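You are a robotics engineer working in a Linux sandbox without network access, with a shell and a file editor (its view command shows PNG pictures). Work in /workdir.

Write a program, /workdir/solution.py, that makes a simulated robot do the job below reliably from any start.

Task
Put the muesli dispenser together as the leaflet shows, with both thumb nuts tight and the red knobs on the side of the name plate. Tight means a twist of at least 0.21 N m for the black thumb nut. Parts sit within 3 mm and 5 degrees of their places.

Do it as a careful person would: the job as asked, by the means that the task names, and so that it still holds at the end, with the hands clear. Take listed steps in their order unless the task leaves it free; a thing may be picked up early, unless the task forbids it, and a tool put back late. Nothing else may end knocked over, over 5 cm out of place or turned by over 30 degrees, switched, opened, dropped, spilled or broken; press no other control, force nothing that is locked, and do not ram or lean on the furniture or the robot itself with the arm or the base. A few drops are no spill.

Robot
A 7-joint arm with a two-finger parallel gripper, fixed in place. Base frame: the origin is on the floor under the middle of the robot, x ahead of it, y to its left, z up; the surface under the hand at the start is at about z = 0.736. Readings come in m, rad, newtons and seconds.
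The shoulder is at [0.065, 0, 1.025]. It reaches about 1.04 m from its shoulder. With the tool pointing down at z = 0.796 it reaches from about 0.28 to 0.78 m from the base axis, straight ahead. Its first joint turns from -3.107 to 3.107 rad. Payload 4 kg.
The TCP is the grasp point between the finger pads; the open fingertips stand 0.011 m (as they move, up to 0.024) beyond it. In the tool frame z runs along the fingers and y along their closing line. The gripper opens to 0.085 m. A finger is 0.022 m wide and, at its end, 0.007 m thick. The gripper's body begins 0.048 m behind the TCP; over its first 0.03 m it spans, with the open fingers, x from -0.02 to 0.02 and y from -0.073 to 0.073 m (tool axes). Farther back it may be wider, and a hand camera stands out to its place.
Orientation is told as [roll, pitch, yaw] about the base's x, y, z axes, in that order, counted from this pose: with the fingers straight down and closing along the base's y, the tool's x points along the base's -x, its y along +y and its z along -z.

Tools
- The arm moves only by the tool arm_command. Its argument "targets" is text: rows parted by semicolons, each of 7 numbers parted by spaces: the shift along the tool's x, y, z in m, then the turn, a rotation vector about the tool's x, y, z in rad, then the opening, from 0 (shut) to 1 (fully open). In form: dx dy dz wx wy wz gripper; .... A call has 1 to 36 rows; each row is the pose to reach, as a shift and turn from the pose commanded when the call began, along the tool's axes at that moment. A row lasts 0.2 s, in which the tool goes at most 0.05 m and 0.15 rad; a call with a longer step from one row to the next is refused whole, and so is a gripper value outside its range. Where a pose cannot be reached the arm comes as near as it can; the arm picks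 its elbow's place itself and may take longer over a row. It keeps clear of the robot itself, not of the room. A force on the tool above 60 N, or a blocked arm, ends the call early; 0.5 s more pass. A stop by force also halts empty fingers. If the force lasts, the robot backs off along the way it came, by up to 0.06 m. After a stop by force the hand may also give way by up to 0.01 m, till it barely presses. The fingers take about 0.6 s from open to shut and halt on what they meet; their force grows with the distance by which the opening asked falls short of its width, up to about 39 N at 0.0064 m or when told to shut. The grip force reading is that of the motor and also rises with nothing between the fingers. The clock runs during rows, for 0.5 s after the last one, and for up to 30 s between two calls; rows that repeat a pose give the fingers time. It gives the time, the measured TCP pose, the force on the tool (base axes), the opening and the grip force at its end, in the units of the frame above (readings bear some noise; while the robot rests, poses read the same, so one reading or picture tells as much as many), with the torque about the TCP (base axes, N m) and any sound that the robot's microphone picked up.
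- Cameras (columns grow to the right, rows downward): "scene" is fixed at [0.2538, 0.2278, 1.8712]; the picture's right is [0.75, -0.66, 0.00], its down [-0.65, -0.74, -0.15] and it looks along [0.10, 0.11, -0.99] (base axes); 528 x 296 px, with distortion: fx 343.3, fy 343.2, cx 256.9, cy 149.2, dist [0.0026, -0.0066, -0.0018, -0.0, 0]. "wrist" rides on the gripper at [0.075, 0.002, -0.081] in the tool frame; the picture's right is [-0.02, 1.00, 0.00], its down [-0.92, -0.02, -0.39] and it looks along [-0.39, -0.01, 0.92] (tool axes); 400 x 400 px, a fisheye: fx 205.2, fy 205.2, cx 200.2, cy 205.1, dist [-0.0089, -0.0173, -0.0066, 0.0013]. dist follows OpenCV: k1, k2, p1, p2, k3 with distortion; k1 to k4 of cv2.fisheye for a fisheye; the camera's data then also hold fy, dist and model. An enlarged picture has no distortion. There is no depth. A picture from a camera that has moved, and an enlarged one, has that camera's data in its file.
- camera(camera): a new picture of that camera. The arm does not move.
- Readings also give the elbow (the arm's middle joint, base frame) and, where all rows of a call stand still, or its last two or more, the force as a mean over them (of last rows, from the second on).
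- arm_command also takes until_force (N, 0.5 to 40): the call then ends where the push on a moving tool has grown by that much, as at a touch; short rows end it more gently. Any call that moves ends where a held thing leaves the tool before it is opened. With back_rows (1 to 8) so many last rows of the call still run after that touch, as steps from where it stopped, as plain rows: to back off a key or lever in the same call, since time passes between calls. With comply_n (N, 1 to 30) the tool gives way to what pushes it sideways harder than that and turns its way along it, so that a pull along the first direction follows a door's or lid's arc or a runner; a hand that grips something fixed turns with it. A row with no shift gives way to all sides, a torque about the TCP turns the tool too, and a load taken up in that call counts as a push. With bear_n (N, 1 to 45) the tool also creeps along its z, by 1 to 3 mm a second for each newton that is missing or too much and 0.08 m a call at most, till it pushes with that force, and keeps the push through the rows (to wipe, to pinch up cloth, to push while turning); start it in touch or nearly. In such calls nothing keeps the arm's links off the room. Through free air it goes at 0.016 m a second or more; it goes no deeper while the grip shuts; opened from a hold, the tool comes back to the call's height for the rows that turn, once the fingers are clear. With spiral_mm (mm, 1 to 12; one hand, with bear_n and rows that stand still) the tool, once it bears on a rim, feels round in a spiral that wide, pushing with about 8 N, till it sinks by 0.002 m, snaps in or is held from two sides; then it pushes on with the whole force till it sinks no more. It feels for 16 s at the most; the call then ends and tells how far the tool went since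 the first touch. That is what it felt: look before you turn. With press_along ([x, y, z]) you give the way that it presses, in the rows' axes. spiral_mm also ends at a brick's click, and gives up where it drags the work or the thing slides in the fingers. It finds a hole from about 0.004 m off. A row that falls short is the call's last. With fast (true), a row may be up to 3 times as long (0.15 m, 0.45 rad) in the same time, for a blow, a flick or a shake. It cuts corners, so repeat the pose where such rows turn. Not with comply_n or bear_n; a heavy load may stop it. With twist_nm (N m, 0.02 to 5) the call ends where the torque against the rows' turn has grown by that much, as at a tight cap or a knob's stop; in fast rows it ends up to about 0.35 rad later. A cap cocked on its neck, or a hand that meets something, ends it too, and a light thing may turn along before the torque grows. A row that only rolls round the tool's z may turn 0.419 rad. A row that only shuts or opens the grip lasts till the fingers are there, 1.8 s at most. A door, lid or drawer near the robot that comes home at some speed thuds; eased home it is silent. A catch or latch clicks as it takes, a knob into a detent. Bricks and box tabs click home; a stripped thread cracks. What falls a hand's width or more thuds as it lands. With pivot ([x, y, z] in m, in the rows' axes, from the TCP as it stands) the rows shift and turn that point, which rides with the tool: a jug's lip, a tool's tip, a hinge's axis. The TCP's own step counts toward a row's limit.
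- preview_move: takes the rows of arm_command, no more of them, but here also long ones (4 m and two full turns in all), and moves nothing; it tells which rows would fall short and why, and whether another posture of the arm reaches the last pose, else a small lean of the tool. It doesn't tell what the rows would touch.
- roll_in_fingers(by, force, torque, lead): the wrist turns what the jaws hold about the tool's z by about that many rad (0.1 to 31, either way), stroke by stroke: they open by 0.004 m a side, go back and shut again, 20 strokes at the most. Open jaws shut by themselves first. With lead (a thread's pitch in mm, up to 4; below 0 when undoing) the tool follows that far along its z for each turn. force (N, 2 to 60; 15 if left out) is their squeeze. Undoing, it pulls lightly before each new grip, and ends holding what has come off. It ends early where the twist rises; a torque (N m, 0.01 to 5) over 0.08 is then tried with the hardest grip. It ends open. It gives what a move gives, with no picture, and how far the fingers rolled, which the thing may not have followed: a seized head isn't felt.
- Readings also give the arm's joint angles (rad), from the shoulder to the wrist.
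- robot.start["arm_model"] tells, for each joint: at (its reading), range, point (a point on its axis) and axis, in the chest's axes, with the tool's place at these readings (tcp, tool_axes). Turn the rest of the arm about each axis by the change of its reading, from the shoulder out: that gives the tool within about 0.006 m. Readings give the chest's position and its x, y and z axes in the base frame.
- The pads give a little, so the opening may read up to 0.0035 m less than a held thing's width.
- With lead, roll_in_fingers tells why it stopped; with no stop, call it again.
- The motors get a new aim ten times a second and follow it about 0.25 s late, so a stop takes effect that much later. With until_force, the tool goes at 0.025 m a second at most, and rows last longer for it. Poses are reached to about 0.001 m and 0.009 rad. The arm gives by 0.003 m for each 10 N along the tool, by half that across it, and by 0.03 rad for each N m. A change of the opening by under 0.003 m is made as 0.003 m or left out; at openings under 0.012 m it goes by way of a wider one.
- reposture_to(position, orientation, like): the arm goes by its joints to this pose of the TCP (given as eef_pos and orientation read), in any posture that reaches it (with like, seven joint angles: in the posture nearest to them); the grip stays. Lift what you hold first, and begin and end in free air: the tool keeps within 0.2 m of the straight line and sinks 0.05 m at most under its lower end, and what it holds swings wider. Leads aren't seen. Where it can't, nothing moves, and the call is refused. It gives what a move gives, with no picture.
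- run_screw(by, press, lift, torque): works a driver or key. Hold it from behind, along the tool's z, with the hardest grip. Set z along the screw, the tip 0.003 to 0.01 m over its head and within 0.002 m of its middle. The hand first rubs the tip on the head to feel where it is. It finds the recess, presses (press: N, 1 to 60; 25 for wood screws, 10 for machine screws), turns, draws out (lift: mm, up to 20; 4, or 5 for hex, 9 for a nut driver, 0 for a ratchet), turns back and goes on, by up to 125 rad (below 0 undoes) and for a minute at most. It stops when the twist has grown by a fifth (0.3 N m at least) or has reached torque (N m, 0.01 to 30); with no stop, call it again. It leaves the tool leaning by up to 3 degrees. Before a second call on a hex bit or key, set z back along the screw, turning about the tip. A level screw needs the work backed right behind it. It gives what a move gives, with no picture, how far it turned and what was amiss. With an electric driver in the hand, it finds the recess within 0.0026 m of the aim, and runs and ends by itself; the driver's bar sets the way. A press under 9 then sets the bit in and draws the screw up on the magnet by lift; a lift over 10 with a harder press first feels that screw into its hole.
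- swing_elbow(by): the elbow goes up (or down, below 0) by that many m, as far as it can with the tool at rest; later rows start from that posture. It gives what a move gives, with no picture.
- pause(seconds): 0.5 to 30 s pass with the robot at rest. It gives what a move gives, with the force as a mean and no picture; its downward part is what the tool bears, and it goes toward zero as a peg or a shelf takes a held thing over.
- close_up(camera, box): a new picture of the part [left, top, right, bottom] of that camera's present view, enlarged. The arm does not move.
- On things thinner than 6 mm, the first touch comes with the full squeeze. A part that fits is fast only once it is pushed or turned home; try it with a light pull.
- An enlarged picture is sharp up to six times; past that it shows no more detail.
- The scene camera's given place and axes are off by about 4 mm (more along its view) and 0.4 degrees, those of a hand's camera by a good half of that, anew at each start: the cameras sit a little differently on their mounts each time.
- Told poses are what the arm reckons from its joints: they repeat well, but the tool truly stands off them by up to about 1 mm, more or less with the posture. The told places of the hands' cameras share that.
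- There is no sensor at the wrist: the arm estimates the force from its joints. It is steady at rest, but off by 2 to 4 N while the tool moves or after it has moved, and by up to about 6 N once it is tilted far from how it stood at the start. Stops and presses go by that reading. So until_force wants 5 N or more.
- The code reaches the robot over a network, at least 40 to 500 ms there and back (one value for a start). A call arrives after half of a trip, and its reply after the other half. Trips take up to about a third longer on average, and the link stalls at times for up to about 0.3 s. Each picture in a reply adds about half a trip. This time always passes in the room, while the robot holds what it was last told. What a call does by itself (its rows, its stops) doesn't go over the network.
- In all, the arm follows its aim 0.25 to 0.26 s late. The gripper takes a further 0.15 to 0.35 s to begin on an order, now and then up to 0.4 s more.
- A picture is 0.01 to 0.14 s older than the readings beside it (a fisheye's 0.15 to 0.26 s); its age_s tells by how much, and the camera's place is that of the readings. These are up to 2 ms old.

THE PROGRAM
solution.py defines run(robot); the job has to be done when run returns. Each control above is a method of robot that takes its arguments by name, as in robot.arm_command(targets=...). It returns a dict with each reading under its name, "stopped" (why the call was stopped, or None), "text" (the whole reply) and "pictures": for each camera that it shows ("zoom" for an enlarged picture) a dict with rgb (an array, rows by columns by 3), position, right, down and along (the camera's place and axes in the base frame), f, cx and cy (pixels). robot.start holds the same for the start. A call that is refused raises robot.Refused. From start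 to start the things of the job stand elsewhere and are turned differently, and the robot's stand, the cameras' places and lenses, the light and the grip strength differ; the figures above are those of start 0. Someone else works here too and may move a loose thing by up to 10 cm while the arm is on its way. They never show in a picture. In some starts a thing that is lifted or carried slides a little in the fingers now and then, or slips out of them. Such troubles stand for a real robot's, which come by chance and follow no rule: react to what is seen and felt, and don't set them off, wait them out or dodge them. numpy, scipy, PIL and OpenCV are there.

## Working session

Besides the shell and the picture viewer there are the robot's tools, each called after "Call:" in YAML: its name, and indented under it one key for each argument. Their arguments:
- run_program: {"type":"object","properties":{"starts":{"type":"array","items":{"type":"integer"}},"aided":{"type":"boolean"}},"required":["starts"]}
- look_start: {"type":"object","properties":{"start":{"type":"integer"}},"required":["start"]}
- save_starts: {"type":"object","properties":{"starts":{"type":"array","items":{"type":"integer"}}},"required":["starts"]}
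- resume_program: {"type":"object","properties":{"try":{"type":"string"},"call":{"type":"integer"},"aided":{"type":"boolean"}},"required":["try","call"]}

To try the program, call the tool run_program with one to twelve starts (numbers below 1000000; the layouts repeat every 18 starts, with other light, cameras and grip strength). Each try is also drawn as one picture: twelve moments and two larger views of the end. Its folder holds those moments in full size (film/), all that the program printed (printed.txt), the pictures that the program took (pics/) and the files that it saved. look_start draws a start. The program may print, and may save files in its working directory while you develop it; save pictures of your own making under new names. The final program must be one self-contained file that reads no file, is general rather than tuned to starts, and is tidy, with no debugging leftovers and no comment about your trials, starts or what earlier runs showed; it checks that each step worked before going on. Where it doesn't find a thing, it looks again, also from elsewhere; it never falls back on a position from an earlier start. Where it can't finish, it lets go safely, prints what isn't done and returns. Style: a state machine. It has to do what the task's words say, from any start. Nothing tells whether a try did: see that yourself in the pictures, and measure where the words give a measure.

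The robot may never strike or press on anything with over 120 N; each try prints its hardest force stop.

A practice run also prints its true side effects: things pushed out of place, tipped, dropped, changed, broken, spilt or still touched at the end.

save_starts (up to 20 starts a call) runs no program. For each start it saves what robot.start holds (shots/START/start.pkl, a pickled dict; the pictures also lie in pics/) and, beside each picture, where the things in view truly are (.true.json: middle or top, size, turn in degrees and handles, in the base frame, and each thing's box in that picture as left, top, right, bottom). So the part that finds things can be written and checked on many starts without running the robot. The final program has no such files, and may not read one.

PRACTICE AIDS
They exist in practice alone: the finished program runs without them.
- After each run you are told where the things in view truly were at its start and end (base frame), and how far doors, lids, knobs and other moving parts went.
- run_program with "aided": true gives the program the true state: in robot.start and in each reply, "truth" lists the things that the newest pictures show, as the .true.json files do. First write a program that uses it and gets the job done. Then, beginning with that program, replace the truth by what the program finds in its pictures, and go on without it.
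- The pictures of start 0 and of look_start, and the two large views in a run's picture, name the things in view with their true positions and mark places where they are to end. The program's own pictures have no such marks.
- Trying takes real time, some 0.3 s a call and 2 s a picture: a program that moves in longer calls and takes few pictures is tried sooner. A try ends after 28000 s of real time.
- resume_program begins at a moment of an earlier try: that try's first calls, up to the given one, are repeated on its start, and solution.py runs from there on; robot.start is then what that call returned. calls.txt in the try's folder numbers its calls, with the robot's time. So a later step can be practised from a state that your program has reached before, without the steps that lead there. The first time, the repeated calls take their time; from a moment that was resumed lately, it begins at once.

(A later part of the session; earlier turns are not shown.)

View /workdir/runs/014_start18/film.png

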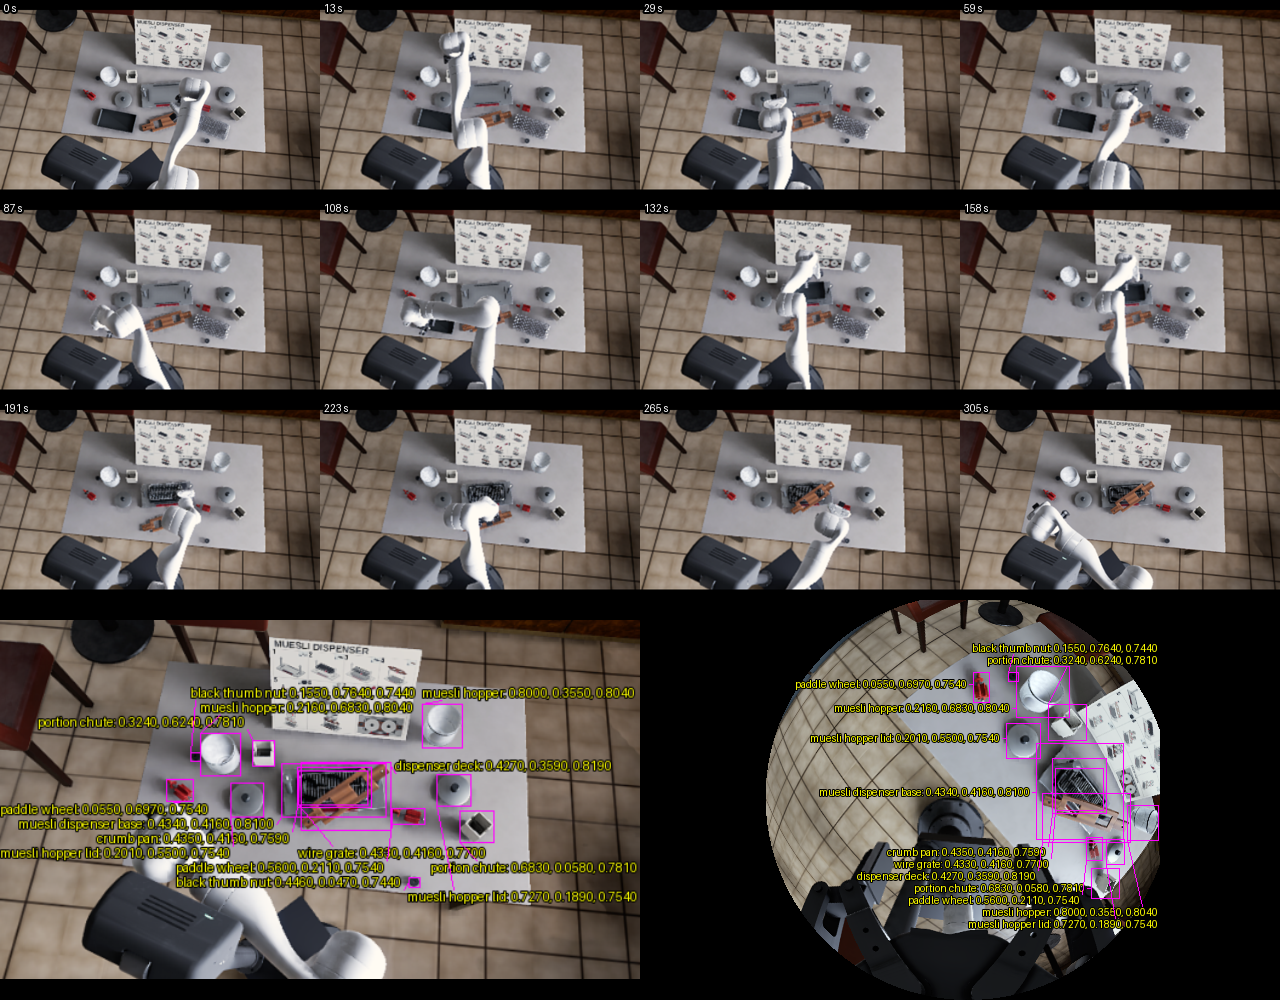

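```bash
cd /workdir && ls && wc -l src/*.py dev/*.py && cat src/a_geom.py src/b_shape.py
```

```text
__pycache__
dev
mk.sh
mont.py
pics
runs
shots
solution.py
src
start0
tmp
    96 src/a_geom.py
   184 src/b_shape.py
   188 src/c_parts.py
   106 src/c_parts2.py
   259 src/d_vision.py
   141 src/e_search.py
   185 src/f_arm.py
   156 src/g_plan.py
   538 src/h_job.py
    31 dev/det.py
    23 dev/dv.py
    18 dev/fing.py
    90 dev/hook.py
    30 dev/lib.py
   114 dev/mdl.py
    17 dev/pan.py
    36 dev/pl.py
     9 dev/plot.py
     4 dev/sub.py
    13 dev/t1.py
    19 dev/t2.py
    14 dev/t3.py
    42 dev/x0.py
    86 dev/x1.py
    17 dev/x2.py
  2416 total
import copy
import itertools
import math
from dataclasses import dataclass

import cv2
import numpy as np
from scipy.spatial import ConvexHull
from scipy.spatial.transform import Rotation

MM = 0.001
DEG = math.pi / 180
UP = np.array([0.0, 0.0, 1.0])


# ------------------------------------------------------------------ geometry

def unit(v):
    v = np.asarray(v, float)
    return v / np.maximum(np.linalg.norm(v, axis=-1, keepdims=True), 1e-12)


def norm(v):
    return float(np.linalg.norm(v))


def wrap(angle, period=2 * math.pi):
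    return (angle + period / 2) % period - period / 2


def turn(vector):
    """Rotation matrix of a rotation vector."""
    return cv2.Rodrigues(np.asarray(vector, float))[0]


def turn_vector(matrix):
    return Rotation.from_matrix(matrix).as_rotvec()


def frame(position=(0, 0, 0), rotation=None):
    pose = np.eye(4)
    pose[:3, 3] = position
    if rotation is not None:
        pose[:3, :3] = rotation
    return pose


def upright(position, yaw=0.0):
    return frame(position, turn(UP * yaw))


def inverse(pose):
    return np.linalg.inv(pose)


def carry(pose, points):
    """Points given in a frame, told in that frame's parent."""
    return np.asarray(points, float) @ pose[:3, :3].T + pose[:3, 3]


def shifted(pose, shift):
    return frame(pose[:3, 3] + shift, pose[:3, :3])


def raised(pose, height):
    return shifted(pose, UP * height)


def swung(pose, point, angle):
    """The pose turned about the vertical through a point."""
    return upright(point, angle) @ shifted(pose, -point)


def yaw_of(pose):
    return math.atan2(pose[1, 0] - pose[0, 1], pose[0, 0] + pose[1, 1])


def lean_of(pose):
    return math.acos(np.clip(pose[2, 2], -1, 1))


def shortest_turn(start, end):
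    """Rotation vector that takes one direction into another."""
    axis = np.cross(start, end)
    return unit(axis) * math.atan2(norm(axis), np.dot(start, end))


def gap_between(a, b):
    """Distance and angle between two poses."""
    return norm(a[:3, 3] - b[:3, 3]), norm(turn_vector(a[:3, :3].T @ b[:3, :3]))


def blend(a, b, share):
    spin = turn_vector(a[:3, :3].T @ b[:3, :3])
    return frame(a[:3, 3] + share * (b[:3, 3] - a[:3, 3]), a[:3, :3] @ turn(spin * share))


# -------------------------------------------------------------------- shapes

PLAIN, DARK, WHITE, RED, HAND = range(5)


def circle(radius, sides=48):
    angles = np.arange(sides) * 2 * math.pi / sides
    return radius * np.stack([np.cos(angles), np.sin(angles)], 1)


def oblong(half_x, half_y, corner=0.0):
    """Outline of a rectangle, anticlockwise, its corners rounded or not."""
    points = []
    for k, (sx, sy) in enumerate(((1, 1), (-1, 1), (-1, -1), (1, -1))):
        for angle in (k + np.linspace(0, 1, 4 if corner else 1)) * math.pi / 2:
            points.append((sx * (half_x - corner) + corner * math.cos(angle),
                           sy * (half_y - corner) + corner * math.sin(angle)))
    return np.array(points)


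def level(outline, z):
    return np.column_stack([outline, np.full(len(outline), float(z))])


def along_line(corners, spacing, closed=False):
    """Evenly spaced points on a polyline, and its direction at each."""
    corners = np.asarray(corners, float)
    if closed:
        corners = np.vstack([corners, corners[:1]])
    steps = np.diff(corners, axis=0)
    ends = np.cumsum(np.linalg.norm(steps, axis=1))
    count = max(1, int(ends[-1] / spacing + 0.537))
    at = (np.arange(count) + 0.5) * ends[-1] / count
    piece = np.searchsorted(ends, at)
    directions = unit(steps[piece])
    return corners[piece + 1] - directions * (ends[piece] - at)[:, None], directions


class Shape:
    """A thing's form in mm: convex solids, and points on the edges that a camera may see."""

    def __init__(self, spacing, glossy=False):
        self.spacing, self.glossy = spacing, glossy
        self.solids = []
        self.points = np.zeros((0, 3))
        self.directions = np.zeros((0, 3))
        self.radii = np.zeros(0)
        self.always = np.zeros(0, bool)
        self.corners, self.centre, self.reach = np.zeros((0, 3)), np.zeros(3), 0.0

    def edge(self, corners, closed=False, radius=0.0, always=False, spacing=None):
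        """A sharp edge, or both sides of a rod. With always, it shows also where it is no outline."""
        points, directions = along_line(corners, spacing or self.spacing, closed)
        for side in (radius, -radius) if radius else (0.0,):
            self.points = np.vstack([self.points, points])
            self.directions = np.vstack([self.directions, directions])
            self.radii = np.append(self.radii, np.full(len(points), side))
            self.always = np.append(self.always, np.full(len(points), always))

    def solid(self, corners, paint):
        planes = np.unique(ConvexHull(corners).equations.round(4), axis=0)
        centre = (corners.min(0) + corners.max(0)) / 2
        self.solids.append((planes, paint, centre, np.linalg.norm(corners - centre, axis=1).max(), corners))
        self.corners = np.vstack([solid[4] for solid in self.solids])
        self.centre = (self.corners.min(0) + self.corners.max(0)) / 2
        self.reach = np.linalg.norm(self.corners - self.centre, axis=1).max()

    def prism(self, foot, top, paint=PLAIN, place=np.eye(4), ribs=True, spacing=None):
        foot, top = carry(place, foot), carry(place, top)
        self.solid(np.vstack([foot, top]), paint)
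        self.edge(foot, closed=True, spacing=spacing)
        self.edge(top, closed=True, spacing=spacing)
        for rib in zip(foot, top) if ribs else ():
            self.edge(rib, spacing=spacing)

    def block(self, x, y, z, paint=PLAIN, place=np.eye(4), rounding=0.0):
        low, high = np.sort([x, y, z]).T + np.array([[rounding], [-rounding]])
        outline = oblong(*(high - low)[:2] / 2) + (high + low)[:2] / 2
        foot, top = level(outline, low[2]), level(outline, high[2])
        if not rounding:
            self.prism(foot, top, paint, place)
            return
        ball = rounding * unit(np.mgrid[-1:2, -1:2, -1:2].reshape(3, -1).T)
        self.solid(carry(place, (np.vstack([foot, top])[:, None] + ball).reshape(-1, 3)), paint)
        for k in range(4):
            for rod in ((foot[k - 1], foot[k]), (top[k - 1], top[k]), (foot[k], top[k])):
                self.edge(carry(place, rod), radius=rounding)

    def drum(self, radius, z, paint=PLAIN, place=np.eye(4), top_radius=None, spacing=None):
        sides = 72 if radius > 30 else 36
        foot, top = level(circle(radius, sides), z[0]), level(circle(top_radius or radius, sides), z[1])
        self.prism(foot, top, paint, place, ribs=False, spacing=spacing)
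        if top_radius is None:
            self.edge(carry(place, [(0, 0, z[0]), (0, 0, z[1])]), radius=radius, spacing=spacing)


class Body:
    """A shape at a place and in a size."""

    def __init__(self, kind, shape, pose, size=1.0):
        self.kind, self.shape, self.pose, self.size = kind, shape, pose, size

    def at(self, pose):
        return Body(self.kind, self.shape, pose, self.size)

    def point(self, local):
        return carry(self.pose, np.asarray(local, float) * self.size * MM)

    def local(self, points):
        return carry(inverse(self.pose), points) / (self.size * MM)

    def seat(self, local, yaw=0.0):
        """The pose at a point of the body, turned about the body's z."""
        return self.pose @ upright(np.asarray(local, float) * self.size * MM, yaw)

    @property
    def position(self):
        return self.pose[:3, 3]

    @property
    def centre(self):
        return self.point(self.shape.centre)

    @property
    def reach(self):
        return self.shape.reach * self.size * MM

    def first_hits(self, eye, rays, depth, paint):
        """Lower depth, and set paint, where the unit rays from the eye meet this body first."""
        origin, rays = self.local(eye), rays @ self.pose[:3, :3]
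        for planes, colour, centre, reach, _ in self.shape.solids:
            offset = centre - origin
            near = np.flatnonzero(offset @ offset - (rays @ offset) ** 2 < reach ** 2)
            if not near.size:
                continue
            slope = rays[near] @ planes[:, :3].T + 1e-12
            cut = -(planes[:, :3] @ origin + planes[:, 3]) / slope * self.size * MM
            enter = np.where(slope < 0, cut, -np.inf).max(1)
            hit = (enter > 0) & (enter < np.where(slope > 0, cut, np.inf).min(1)) & (enter < depth[near])
            depth[near[hit]], paint[near[hit]] = enter[hit], colour

    def distance_to(self, points, limit):
        """A lower bound on the distance from the points, no more than the limit."""
        scale = self.size * MM
        points, least = self.local(points), limit / scale
        points = points[np.linalg.norm(points - self.shape.centre, axis=1) < self.shape.reach + least]
        for planes, _, _, _, corners in self.shape.solids if len(points) else ():
            outside = np.maximum(np.maximum(corners.min(0) - points, points - corners.max(0)), 0)
            rough = np.linalg.norm(outside, axis=1)
            near = rough <= max(least, 0)
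            if near.any():
                depth = (points[near] @ planes[:, :3].T + planes[:, 3]).max(1)
                least = min(least, np.where(depth > 0, np.maximum(depth, rough[near]), depth).min())
        return least * scale

    def skin(self):
        return self.point(self.shape.points)

    def corners(self):
        return self.point(self.shape.corners)

    def joined(self, other):
        """One body made of this one and another that sits on it."""
        shape, added = copy.deepcopy(self.shape), other.shape
        for _, paint, _, _, corners in added.solids:
            shape.solid(self.local(other.point(corners)), paint)
        shape.points = np.vstack([shape.points, self.local(other.skin())])
        shape.directions = np.vstack([shape.directions, added.directions @ other.pose[:3, :3].T @ self.pose[:3, :3]])
        shape.radii, shape.always = np.append(shape.radii, added.radii), np.append(shape.always, added.always)
        return Body(self.kind, shape, self.pose, self.size)


def clearance(body, others, limit=0.02):
    """How near a body comes to any of the others, up to the limit."""
    least, skin = limit, body.skin()
    for other in others:
        if norm(other.centre - body.centre) < other.reach + body.reach + least:
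            least = other.distance_to(skin, least)
            if least < 0:
                break
            least = body.distance_to(other.skin()[::2], least)
    return least
```

```bash
cd /workdir && cat src/c_parts.py src/c_parts2.py
```

```text
# ------------------------------------------------ the kit, in mm at full size

PLATE_TOP, POST_X, COLLAR_TOP, STUD_TOP = 13.3, 135.0, 130.7, 148.7
RAIL_TOP = 21.0
PAN_FLOOR, PAN_TOP = 3.3, 18.0
TAB_X, TAB_TOP = 88.0, 32.0
DECK_TOP, WINDOW_X = 10.0, 58.0
NUT_TOP, NUT_FLATS = 16.0, 27.0
CHUTE_SHOULDER, CHUTE_AXLE, CHUTE_TOP = 28.0, 54.0, 90.0
WHEEL_AXLE = 18.3
HOPPER_FLANGE, HOPPER_TOP = 10.0, 136.0
LID_BRIM, LID_TOP = 8.0, 36.0
ALONG_Y = frame(rotation=turn([-math.pi / 2, 0, 0]))
SIDES = (-1, 1)


def base_shape():
    """The name plate is on the side of -y."""
    shape = Shape(5)
    shape.block((-155, 155), (-75, 75), (0, PLATE_TOP), rounding=1)
    shape.block((-70, 70), (-75.5, -62), (1, PLATE_TOP + 0.3), RED)
    for side in SIDES:
        shape.block((-79.7, 79.7), (side * 56.5, side * 59.6), (PLATE_TOP, RAIL_TOP), DARK)
        shape.block((side * 111.5, side * 114.6), (-39.8, 39.8), (PLATE_TOP, RAIL_TOP), DARK)
        post = frame((side * POST_X, 0, 0))
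        shape.drum(9, (PLATE_TOP, COLLAR_TOP - 4), place=post)
        shape.drum(15, (COLLAR_TOP - 4, COLLAR_TOP), place=post, spacing=2)
        shape.drum(4, (COLLAR_TOP, STUD_TOP - 2), place=post, spacing=1.5)
        shape.drum(4, (STUD_TOP - 2, STUD_TOP), place=post, top_radius=3, spacing=2)
    return shape


def pan_shape():
    shape = Shape(4, glossy=True)
    for z in (1.5, PAN_TOP - 1.5):
        shape.edge(level(oblong(108.5, 53.5, 5), z), closed=True, radius=1.5)
    section = [(110, 1.5), (109.5, 0.4), (108.5, 0), (107, 0), (107, 16.5), (108.5, 18), (109.5, 17.6), (110, 16.5)]
    rings = np.array([level(oblong(half, half - 55, half - 103.5), z) for half, z in section])
    shape.solid(np.vstack([level(oblong(108, 53, 4), z) for z in (0, PAN_FLOOR)]), DARK)
    for k in range(4):
        for run in (np.arange(4 * k, 4 * k + 4), np.arange(4 * k - 1, 4 * k + 1)):
            shape.solid(rings[:, run].reshape(-1, 3), DARK)
    return shape


def grate_shape():
    shape = Shape(3)
    shape.solid(np.vstack([level(oblong(103.5, 48.5, 11), z) for z in (9.5, 11.5)]), PLAIN)
    shape.edge(level(oblong(102.3, 47.3, 10.5), 10.4), closed=True, radius=1.5, always=True)
    for side in SIDES:
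        shape.block((side * (TAB_X - 1.5), side * (TAB_X + 1.5)), (-16, 16), (11, TAB_TOP), rounding=1)
        for foot in SIDES:
            shape.drum(2.8, (0, 9), place=frame((side * 96, foot * 41, 0)), spacing=6)
    for x in (np.arange(22) - 10.5) * 9:
        shape.edge([(x, -42, 11.2), (x, 42, 11.2)], radius=1.1, always=True, spacing=21)
    return shape


def deck_shape():
    shape = Shape(4)
    height = (0.2, DECK_TOP - 0.3)
    shape.block((-34.2, 34.2), (-37.8, 37.8), height, RED)
    for side in SIDES:
        shape.block((side * 81.8, side * 99.7), (-37.8, 37.8), height, RED)
        shape.block((side * 99.7, side * 152.9), (-17.9, 17.9), height, RED)
        for rim in SIDES:
            shape.block((side * 34.2, side * 81.8), (rim * 23.8, rim * 37.8), height, RED)
        shape.drum(4.45, (DECK_TOP - 2, DECK_TOP - 0.25), DARK, frame((side * POST_X, 0, 0)), 4.45, 1.5)
    return shape


def nut_shape():
    shape = Shape(1.2)
    shape.drum(11, (0, 4), DARK, spacing=3)
    shape.drum(13.8, (4, NUT_TOP - 0.4), DARK)
    shape.edge(level(circle(4), NUT_TOP), closed=True, always=True)
    return shape


def chute_shape():
    """The slots are in the walls at either end of y."""
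    shape = Shape(2.5)
    floor = CHUTE_SHOULDER + 4
    shape.prism(level(oblong(20, 20), 0), level(oblong(23, 23), 16))
    shape.block((-23, 23), (-23, 23), (16, CHUTE_SHOULDER))
    shape.block((-29, 29), (-29, 29), (CHUTE_SHOULDER, floor))
    cheek = [(4.5, floor), (25, floor), (25, CHUTE_TOP), (7.4, CHUTE_TOP), (4.5, CHUTE_TOP - 5)]
    for side in SIDES:
        shape.block((side * 25, side * 29), (-29, 29), (floor, CHUTE_TOP))
        shape.block((-4.5, 4.5), (side * 25, side * 29), (floor, CHUTE_AXLE - 4))
        for half in SIDES:
            shape.prism(*[np.array([(half * x, side * y, z) for x, z in cheek]) for y in (25, 29)])
    return shape


def wheel_shape():
    """About the middle of the paddles; the knob is on the side of -y."""
    shape = Shape(2.5)
    for k in range(3):
        shape.block((-20.5, 20.5), (-22, 22), (-1.55, 1.55), RED, frame(rotation=turn([0, k * math.pi / 3, 0])), 1.4)
    shape.drum(7, (-22, 22), RED, ALONG_Y)
    shape.drum(4, (-40, 34), PLAIN, ALONG_Y)
    shape.drum(14, (-43, -40), RED, ALONG_Y)
    shape.block((-4, 4), (-63.1, -42), (-14.1, 14.1), RED, rounding=3.6)
    return shape


def hopper_shape():
    shape = Shape(4)
    shape.drum(23.6, (0, HOPPER_FLANGE), top_radius=24.4)
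    shape.drum(31.1, (HOPPER_FLANGE, 14))
    shape.drum(26, (14, 51), top_radius=49.6)
    shape.drum(50, (52, HOPPER_TOP - 0.3))
    shape.drum(50.35, (51.3, 54.2), DARK)
    shape.drum(50.35, (128.9, HOPPER_TOP - 0.35), DARK)
    shape.edge(level(circle(47, 72), HOPPER_TOP), closed=True, always=True)
    return shape


def lid_shape():
    shape = Shape(3)
    shape.drum(43.5, (0, LID_BRIM), top_radius=46, spacing=6)
    shape.drum(52.1, (LID_BRIM, 11))
    shape.drum(51.5, (11, 15.5), top_radius=11.5)
    shape.drum(11.9, (15.5, LID_TOP - 2), DARK, spacing=1.5)
    shape.drum(11.9, (LID_TOP - 2, LID_TOP), DARK, top_radius=10, spacing=1.5)
    return shape


def leaflet_shape():
    """A board that leans back toward +y, taken as solid down to the table."""
    shape = Shape(12)
    profile = [(-104, 0), (-104, 4), (61, 287), (66, 284), (104, 0)]
    shape.solid(np.array([(x, y, z) for x in (-227, 227) for y, z in profile], float), WHITE)
    shape.edge([(-227, -104, 4), (227, -104, 4), (227, 61, 287), (-227, 61, 287)], closed=True, always=True)
    return shape


SHAPES = {"base": base_shape(), "pan": pan_shape(), "grate": grate_shape(), "deck": deck_shape(),
          "nut": nut_shape(), "chute": chute_shape(), "wheel": wheel_shape(), "hopper": hopper_shape(),
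          "lid": lid_shape(), "leaflet": leaflet_shape()}


# ------------------------------------------------------------ the hand's form

FULL_OPENING = 0.0853
HAND_SHAPES = {}


def fingertip(opening):
    """How far the fingertips stand beyond the TCP: the linkage carries them out as it shuts."""
    return math.sqrt(0.0575 ** 2 - (0.037 - (FULL_OPENING - opening) / 2) ** 2) - 0.033


def hand_shape(opening):
    """Fingers, linkage, body, wrist and the boxes of the cameras, about the TCP."""
    half, tip = opening / MM / 2, fingertip(opening) / MM
    swing = 0.8 * (1 - opening / FULL_OPENING)
    knuckle = np.array([30.6 + 31.5 * math.cos(swing) + 4.1 * math.sin(swing),
                        -83.5 + 31.5 * math.sin(swing) - 4.1 * math.cos(swing)])
    shape = Shape(7)

    def plate(outline, depth):
        for side in SIDES:
            shape.prism(*[np.array([(x, side * y, z) for y, z in outline]) for x in (-depth, depth)], HAND)

    plate([(half, tip), (half + 7.5, tip), (half + 7.5, tip - 37.5), (half, tip - 37.5)], 11)
    plate([(half + 7, tip - 5), (half + 13, tip - 7), (half + 14.5, tip - 38), (half + 7, tip - 38)], 7.5)
    plate([(half + 2, tip - 39), (half + 13, tip - 38), (half + 30, tip - 47), knuckle + (7, 0),
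           knuckle + (2, -7), (10, -85), (6, -75)], 19.5)
    shape.block((-31, 31), (-43, 43), (-112, -68), HAND, rounding=12)
    shape.block((-16, 16), (-20, 20), (-80, -57), HAND)
    shape.drum(38, (-140, -85), HAND, spacing=10)
    shape.drum(42, (-350, -140), HAND, spacing=20)
    shape.block((30, 92), (-47, 47), (-152, -118), HAND)
    shape.block((-66, -30), (-25, 25), (-113, -66), HAND)
    shape.block((-18, 18), (-23, 23), (-16, 16), HAND, frame((86, 0, -93), turn([0, -0.43, 0])))
    shape.block((30, 80), (-10, 10), (-115, -88), HAND)
    return shape


def hand_at(pose, opening):
    key = round(min(max(opening, 0), FULL_OPENING) / MM)
    if key not in HAND_SHAPES:
        HAND_SHAPES[key] = hand_shape(key * MM)
    return Body("hand", HAND_SHAPES[key], pose)



# ------------------------------------------------- how the parts are handled

X, Y, DOWN = np.array([1.0, 0, 0]), np.array([0, 1.0, 0]), -UP


@dataclass
class Site:
    """A place on a part for the fingers, in mm. They may go on past the point by the room."""
    point: tuple
    closing: np.ndarray
    width: float
    room: float
    leans: tuple
    cost: float = 0.0
    approach: tuple = (0, 0, -1)
    far_side_cost: float = 0.0
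    margin: float = 9


@dataclass
class Kind:
    """How a part is held and looked at; it looks the same after each of `copies` turns about the axis."""
    copies: int
    sights: tuple
    sites: tuple = ()
    axis: tuple = (0, 0, 1)

    def likenesses(self):
        return [frame(rotation=turn(np.array(self.axis) * 2 * math.pi * k / self.copies)) for k in range(self.copies)]


def leans(most, step=10):
    return tuple(range(-most, most + 1, step))


KINDS = {
    "base": Kind(1, ((0, 0, 30, 150),)),
    "leaflet": Kind(1, ()),
    "pan": Kind(2, ((0, 0, 0, 130), (90, 0, 0, 75), (-90, 0, 0, 75)), (
        Site((0, 53.6, 14), Y, 2.4, 4.5, leans(10)),
        Site((0, 53.6, 12), Y, 2.4, 7.5, leans(40), 0.5),
        Site((108.5, 0, 12), X, 2.4, 7.5, leans(40), 1.0))),
    "grate": Kind(2, ((0, 0, 0, 130), (85, 0, 5, 70), (-85, 0, 5, 70)), (
        Site((TAB_X, 0, 24), X, 3, 10.5, leans(50, 5), margin=6),)),
    "deck": Kind(2, ((0, 0, 0, 120), (POST_X - 5, 0, -10, 40), (5 - POST_X, 0, -10, 40)), (
        Site((0, 0, 6), X, 68.4, 4, leans(20)),
        Site((0, 0, 6), Y, 75.6, 4, leans(20), 0.6))),
    "nut": Kind(36, ((0, 0, 0, 80), (0, 0, 0, 30)), (
        Site((0, 0, 10), X, NUT_FLATS, 6.5, leans(45, 5)),)),
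    "chute": Kind(2, ((0, 0, 20, 110), (0, 0, 50, 60)), (
        Site((0, 0, 78), X, 58, 12, leans(60)),
        Site((0, 0, 78), Y, 58, 12, leans(60), 0.2))),
    "wheel": Kind(2, ((0, 0, -30, 110), (0, -10, -10, 55)), (
        Site((0, -55.5, 3), X, 8, 12, leans(50), far_side_cost=0.4),
        Site((0, 0, 13), Y, 44, 7.5, leans(40), 1.0)), axis=(0, 1, 0)),
    "hopper": Kind(24, ((0, 0, 0, 130), (0, 0, 105, 75)), (
        Site((0, 48.5, 123), Y, 3, 13, leans(30)),
        Site((0, 48.5, 128), Y, 3, 10, leans(50, 5), 0.3))),
    "lid": Kind(24, ((0, 0, -40, 130), (0, 0, 5, 62)), (
        Site((0, 0, 27), Y, 23.8, 9, leans(50, 5)),)),
}


def nearest_likeness(kind, pose, target):
    """Of the poses in which a part looks the same, the one nearest to the target."""
    if KINDS[kind].copies > 12:
        return pose @ upright((0, 0, 0), yaw_of(inverse(pose) @ target))
    return min((pose @ like for like in KINDS[kind].likenesses()), key=lambda like: gap_between(like, target)[1])


@dataclass
class Step:
    """A part goes to the seat (mm) on a support. It enters that far above, with that much play."""
    name: str
    kind: str
    support: str
    seat: tuple
    entry: float
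    play: float


# The pan goes in corner first and slides up to the rails there: shifts in mm, tilts in degrees.
CORNER_FIRST = ((3, 3, 19, 3.1, -1.6), (3, 3, 10.2, 3.1, -1.6), (-1, -1, 10.2, 3.1, -1.6), (-1, -1, 3.5, 0, 0))
# A wheel may go into its slots turned about its axle, where that helps the arm to reach.
WHEEL_TURNS = (0, 4, -4, 15, -15, 30, -30)
THREAD_PITCH = 1.25


def leaflet_steps():
    pair = (("left", -1), ("right", 1))
    steps = [Step("pan", "pan", "base", (0, 0, PLATE_TOP), 14, 1.5),
             Step("grate", "grate", "pan", (0, 0, PAN_FLOOR), PAN_TOP - PAN_FLOOR, 2),
             Step("deck", "deck", "base", (0, 0, COLLAR_TOP), STUD_TOP - COLLAR_TOP, 1)]
    steps += [Step(f"{side} nut", "nut", "base", (x * POST_X, 0, COLLAR_TOP + DECK_TOP),
                   STUD_TOP - COLLAR_TOP - DECK_TOP, 1) for side, x in pair]
    steps += [Step(f"{side} chute", "chute", "deck", (x * WINDOW_X, 0, DECK_TOP - CHUTE_SHOULDER),
                   CHUTE_SHOULDER, 1.5) for side, x in pair]
    steps += [Step(f"{side} wheel", "wheel", f"{side} chute", (0, 0, CHUTE_AXLE),
                   CHUTE_TOP - CHUTE_AXLE + WHEEL_AXLE, 1.5) for side, _ in pair]
    steps += [Step(f"{side} hopper", "hopper", f"{side} chute", (0, 0, CHUTE_TOP - HOPPER_FLANGE),
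                   HOPPER_FLANGE, 1.4) for side, _ in pair]
    steps += [Step(f"{side} lid", "lid", f"{side} hopper", (0, 0, HOPPER_TOP - LID_BRIM),
                   LID_BRIM, 2) for side, _ in pair]
    return steps
```

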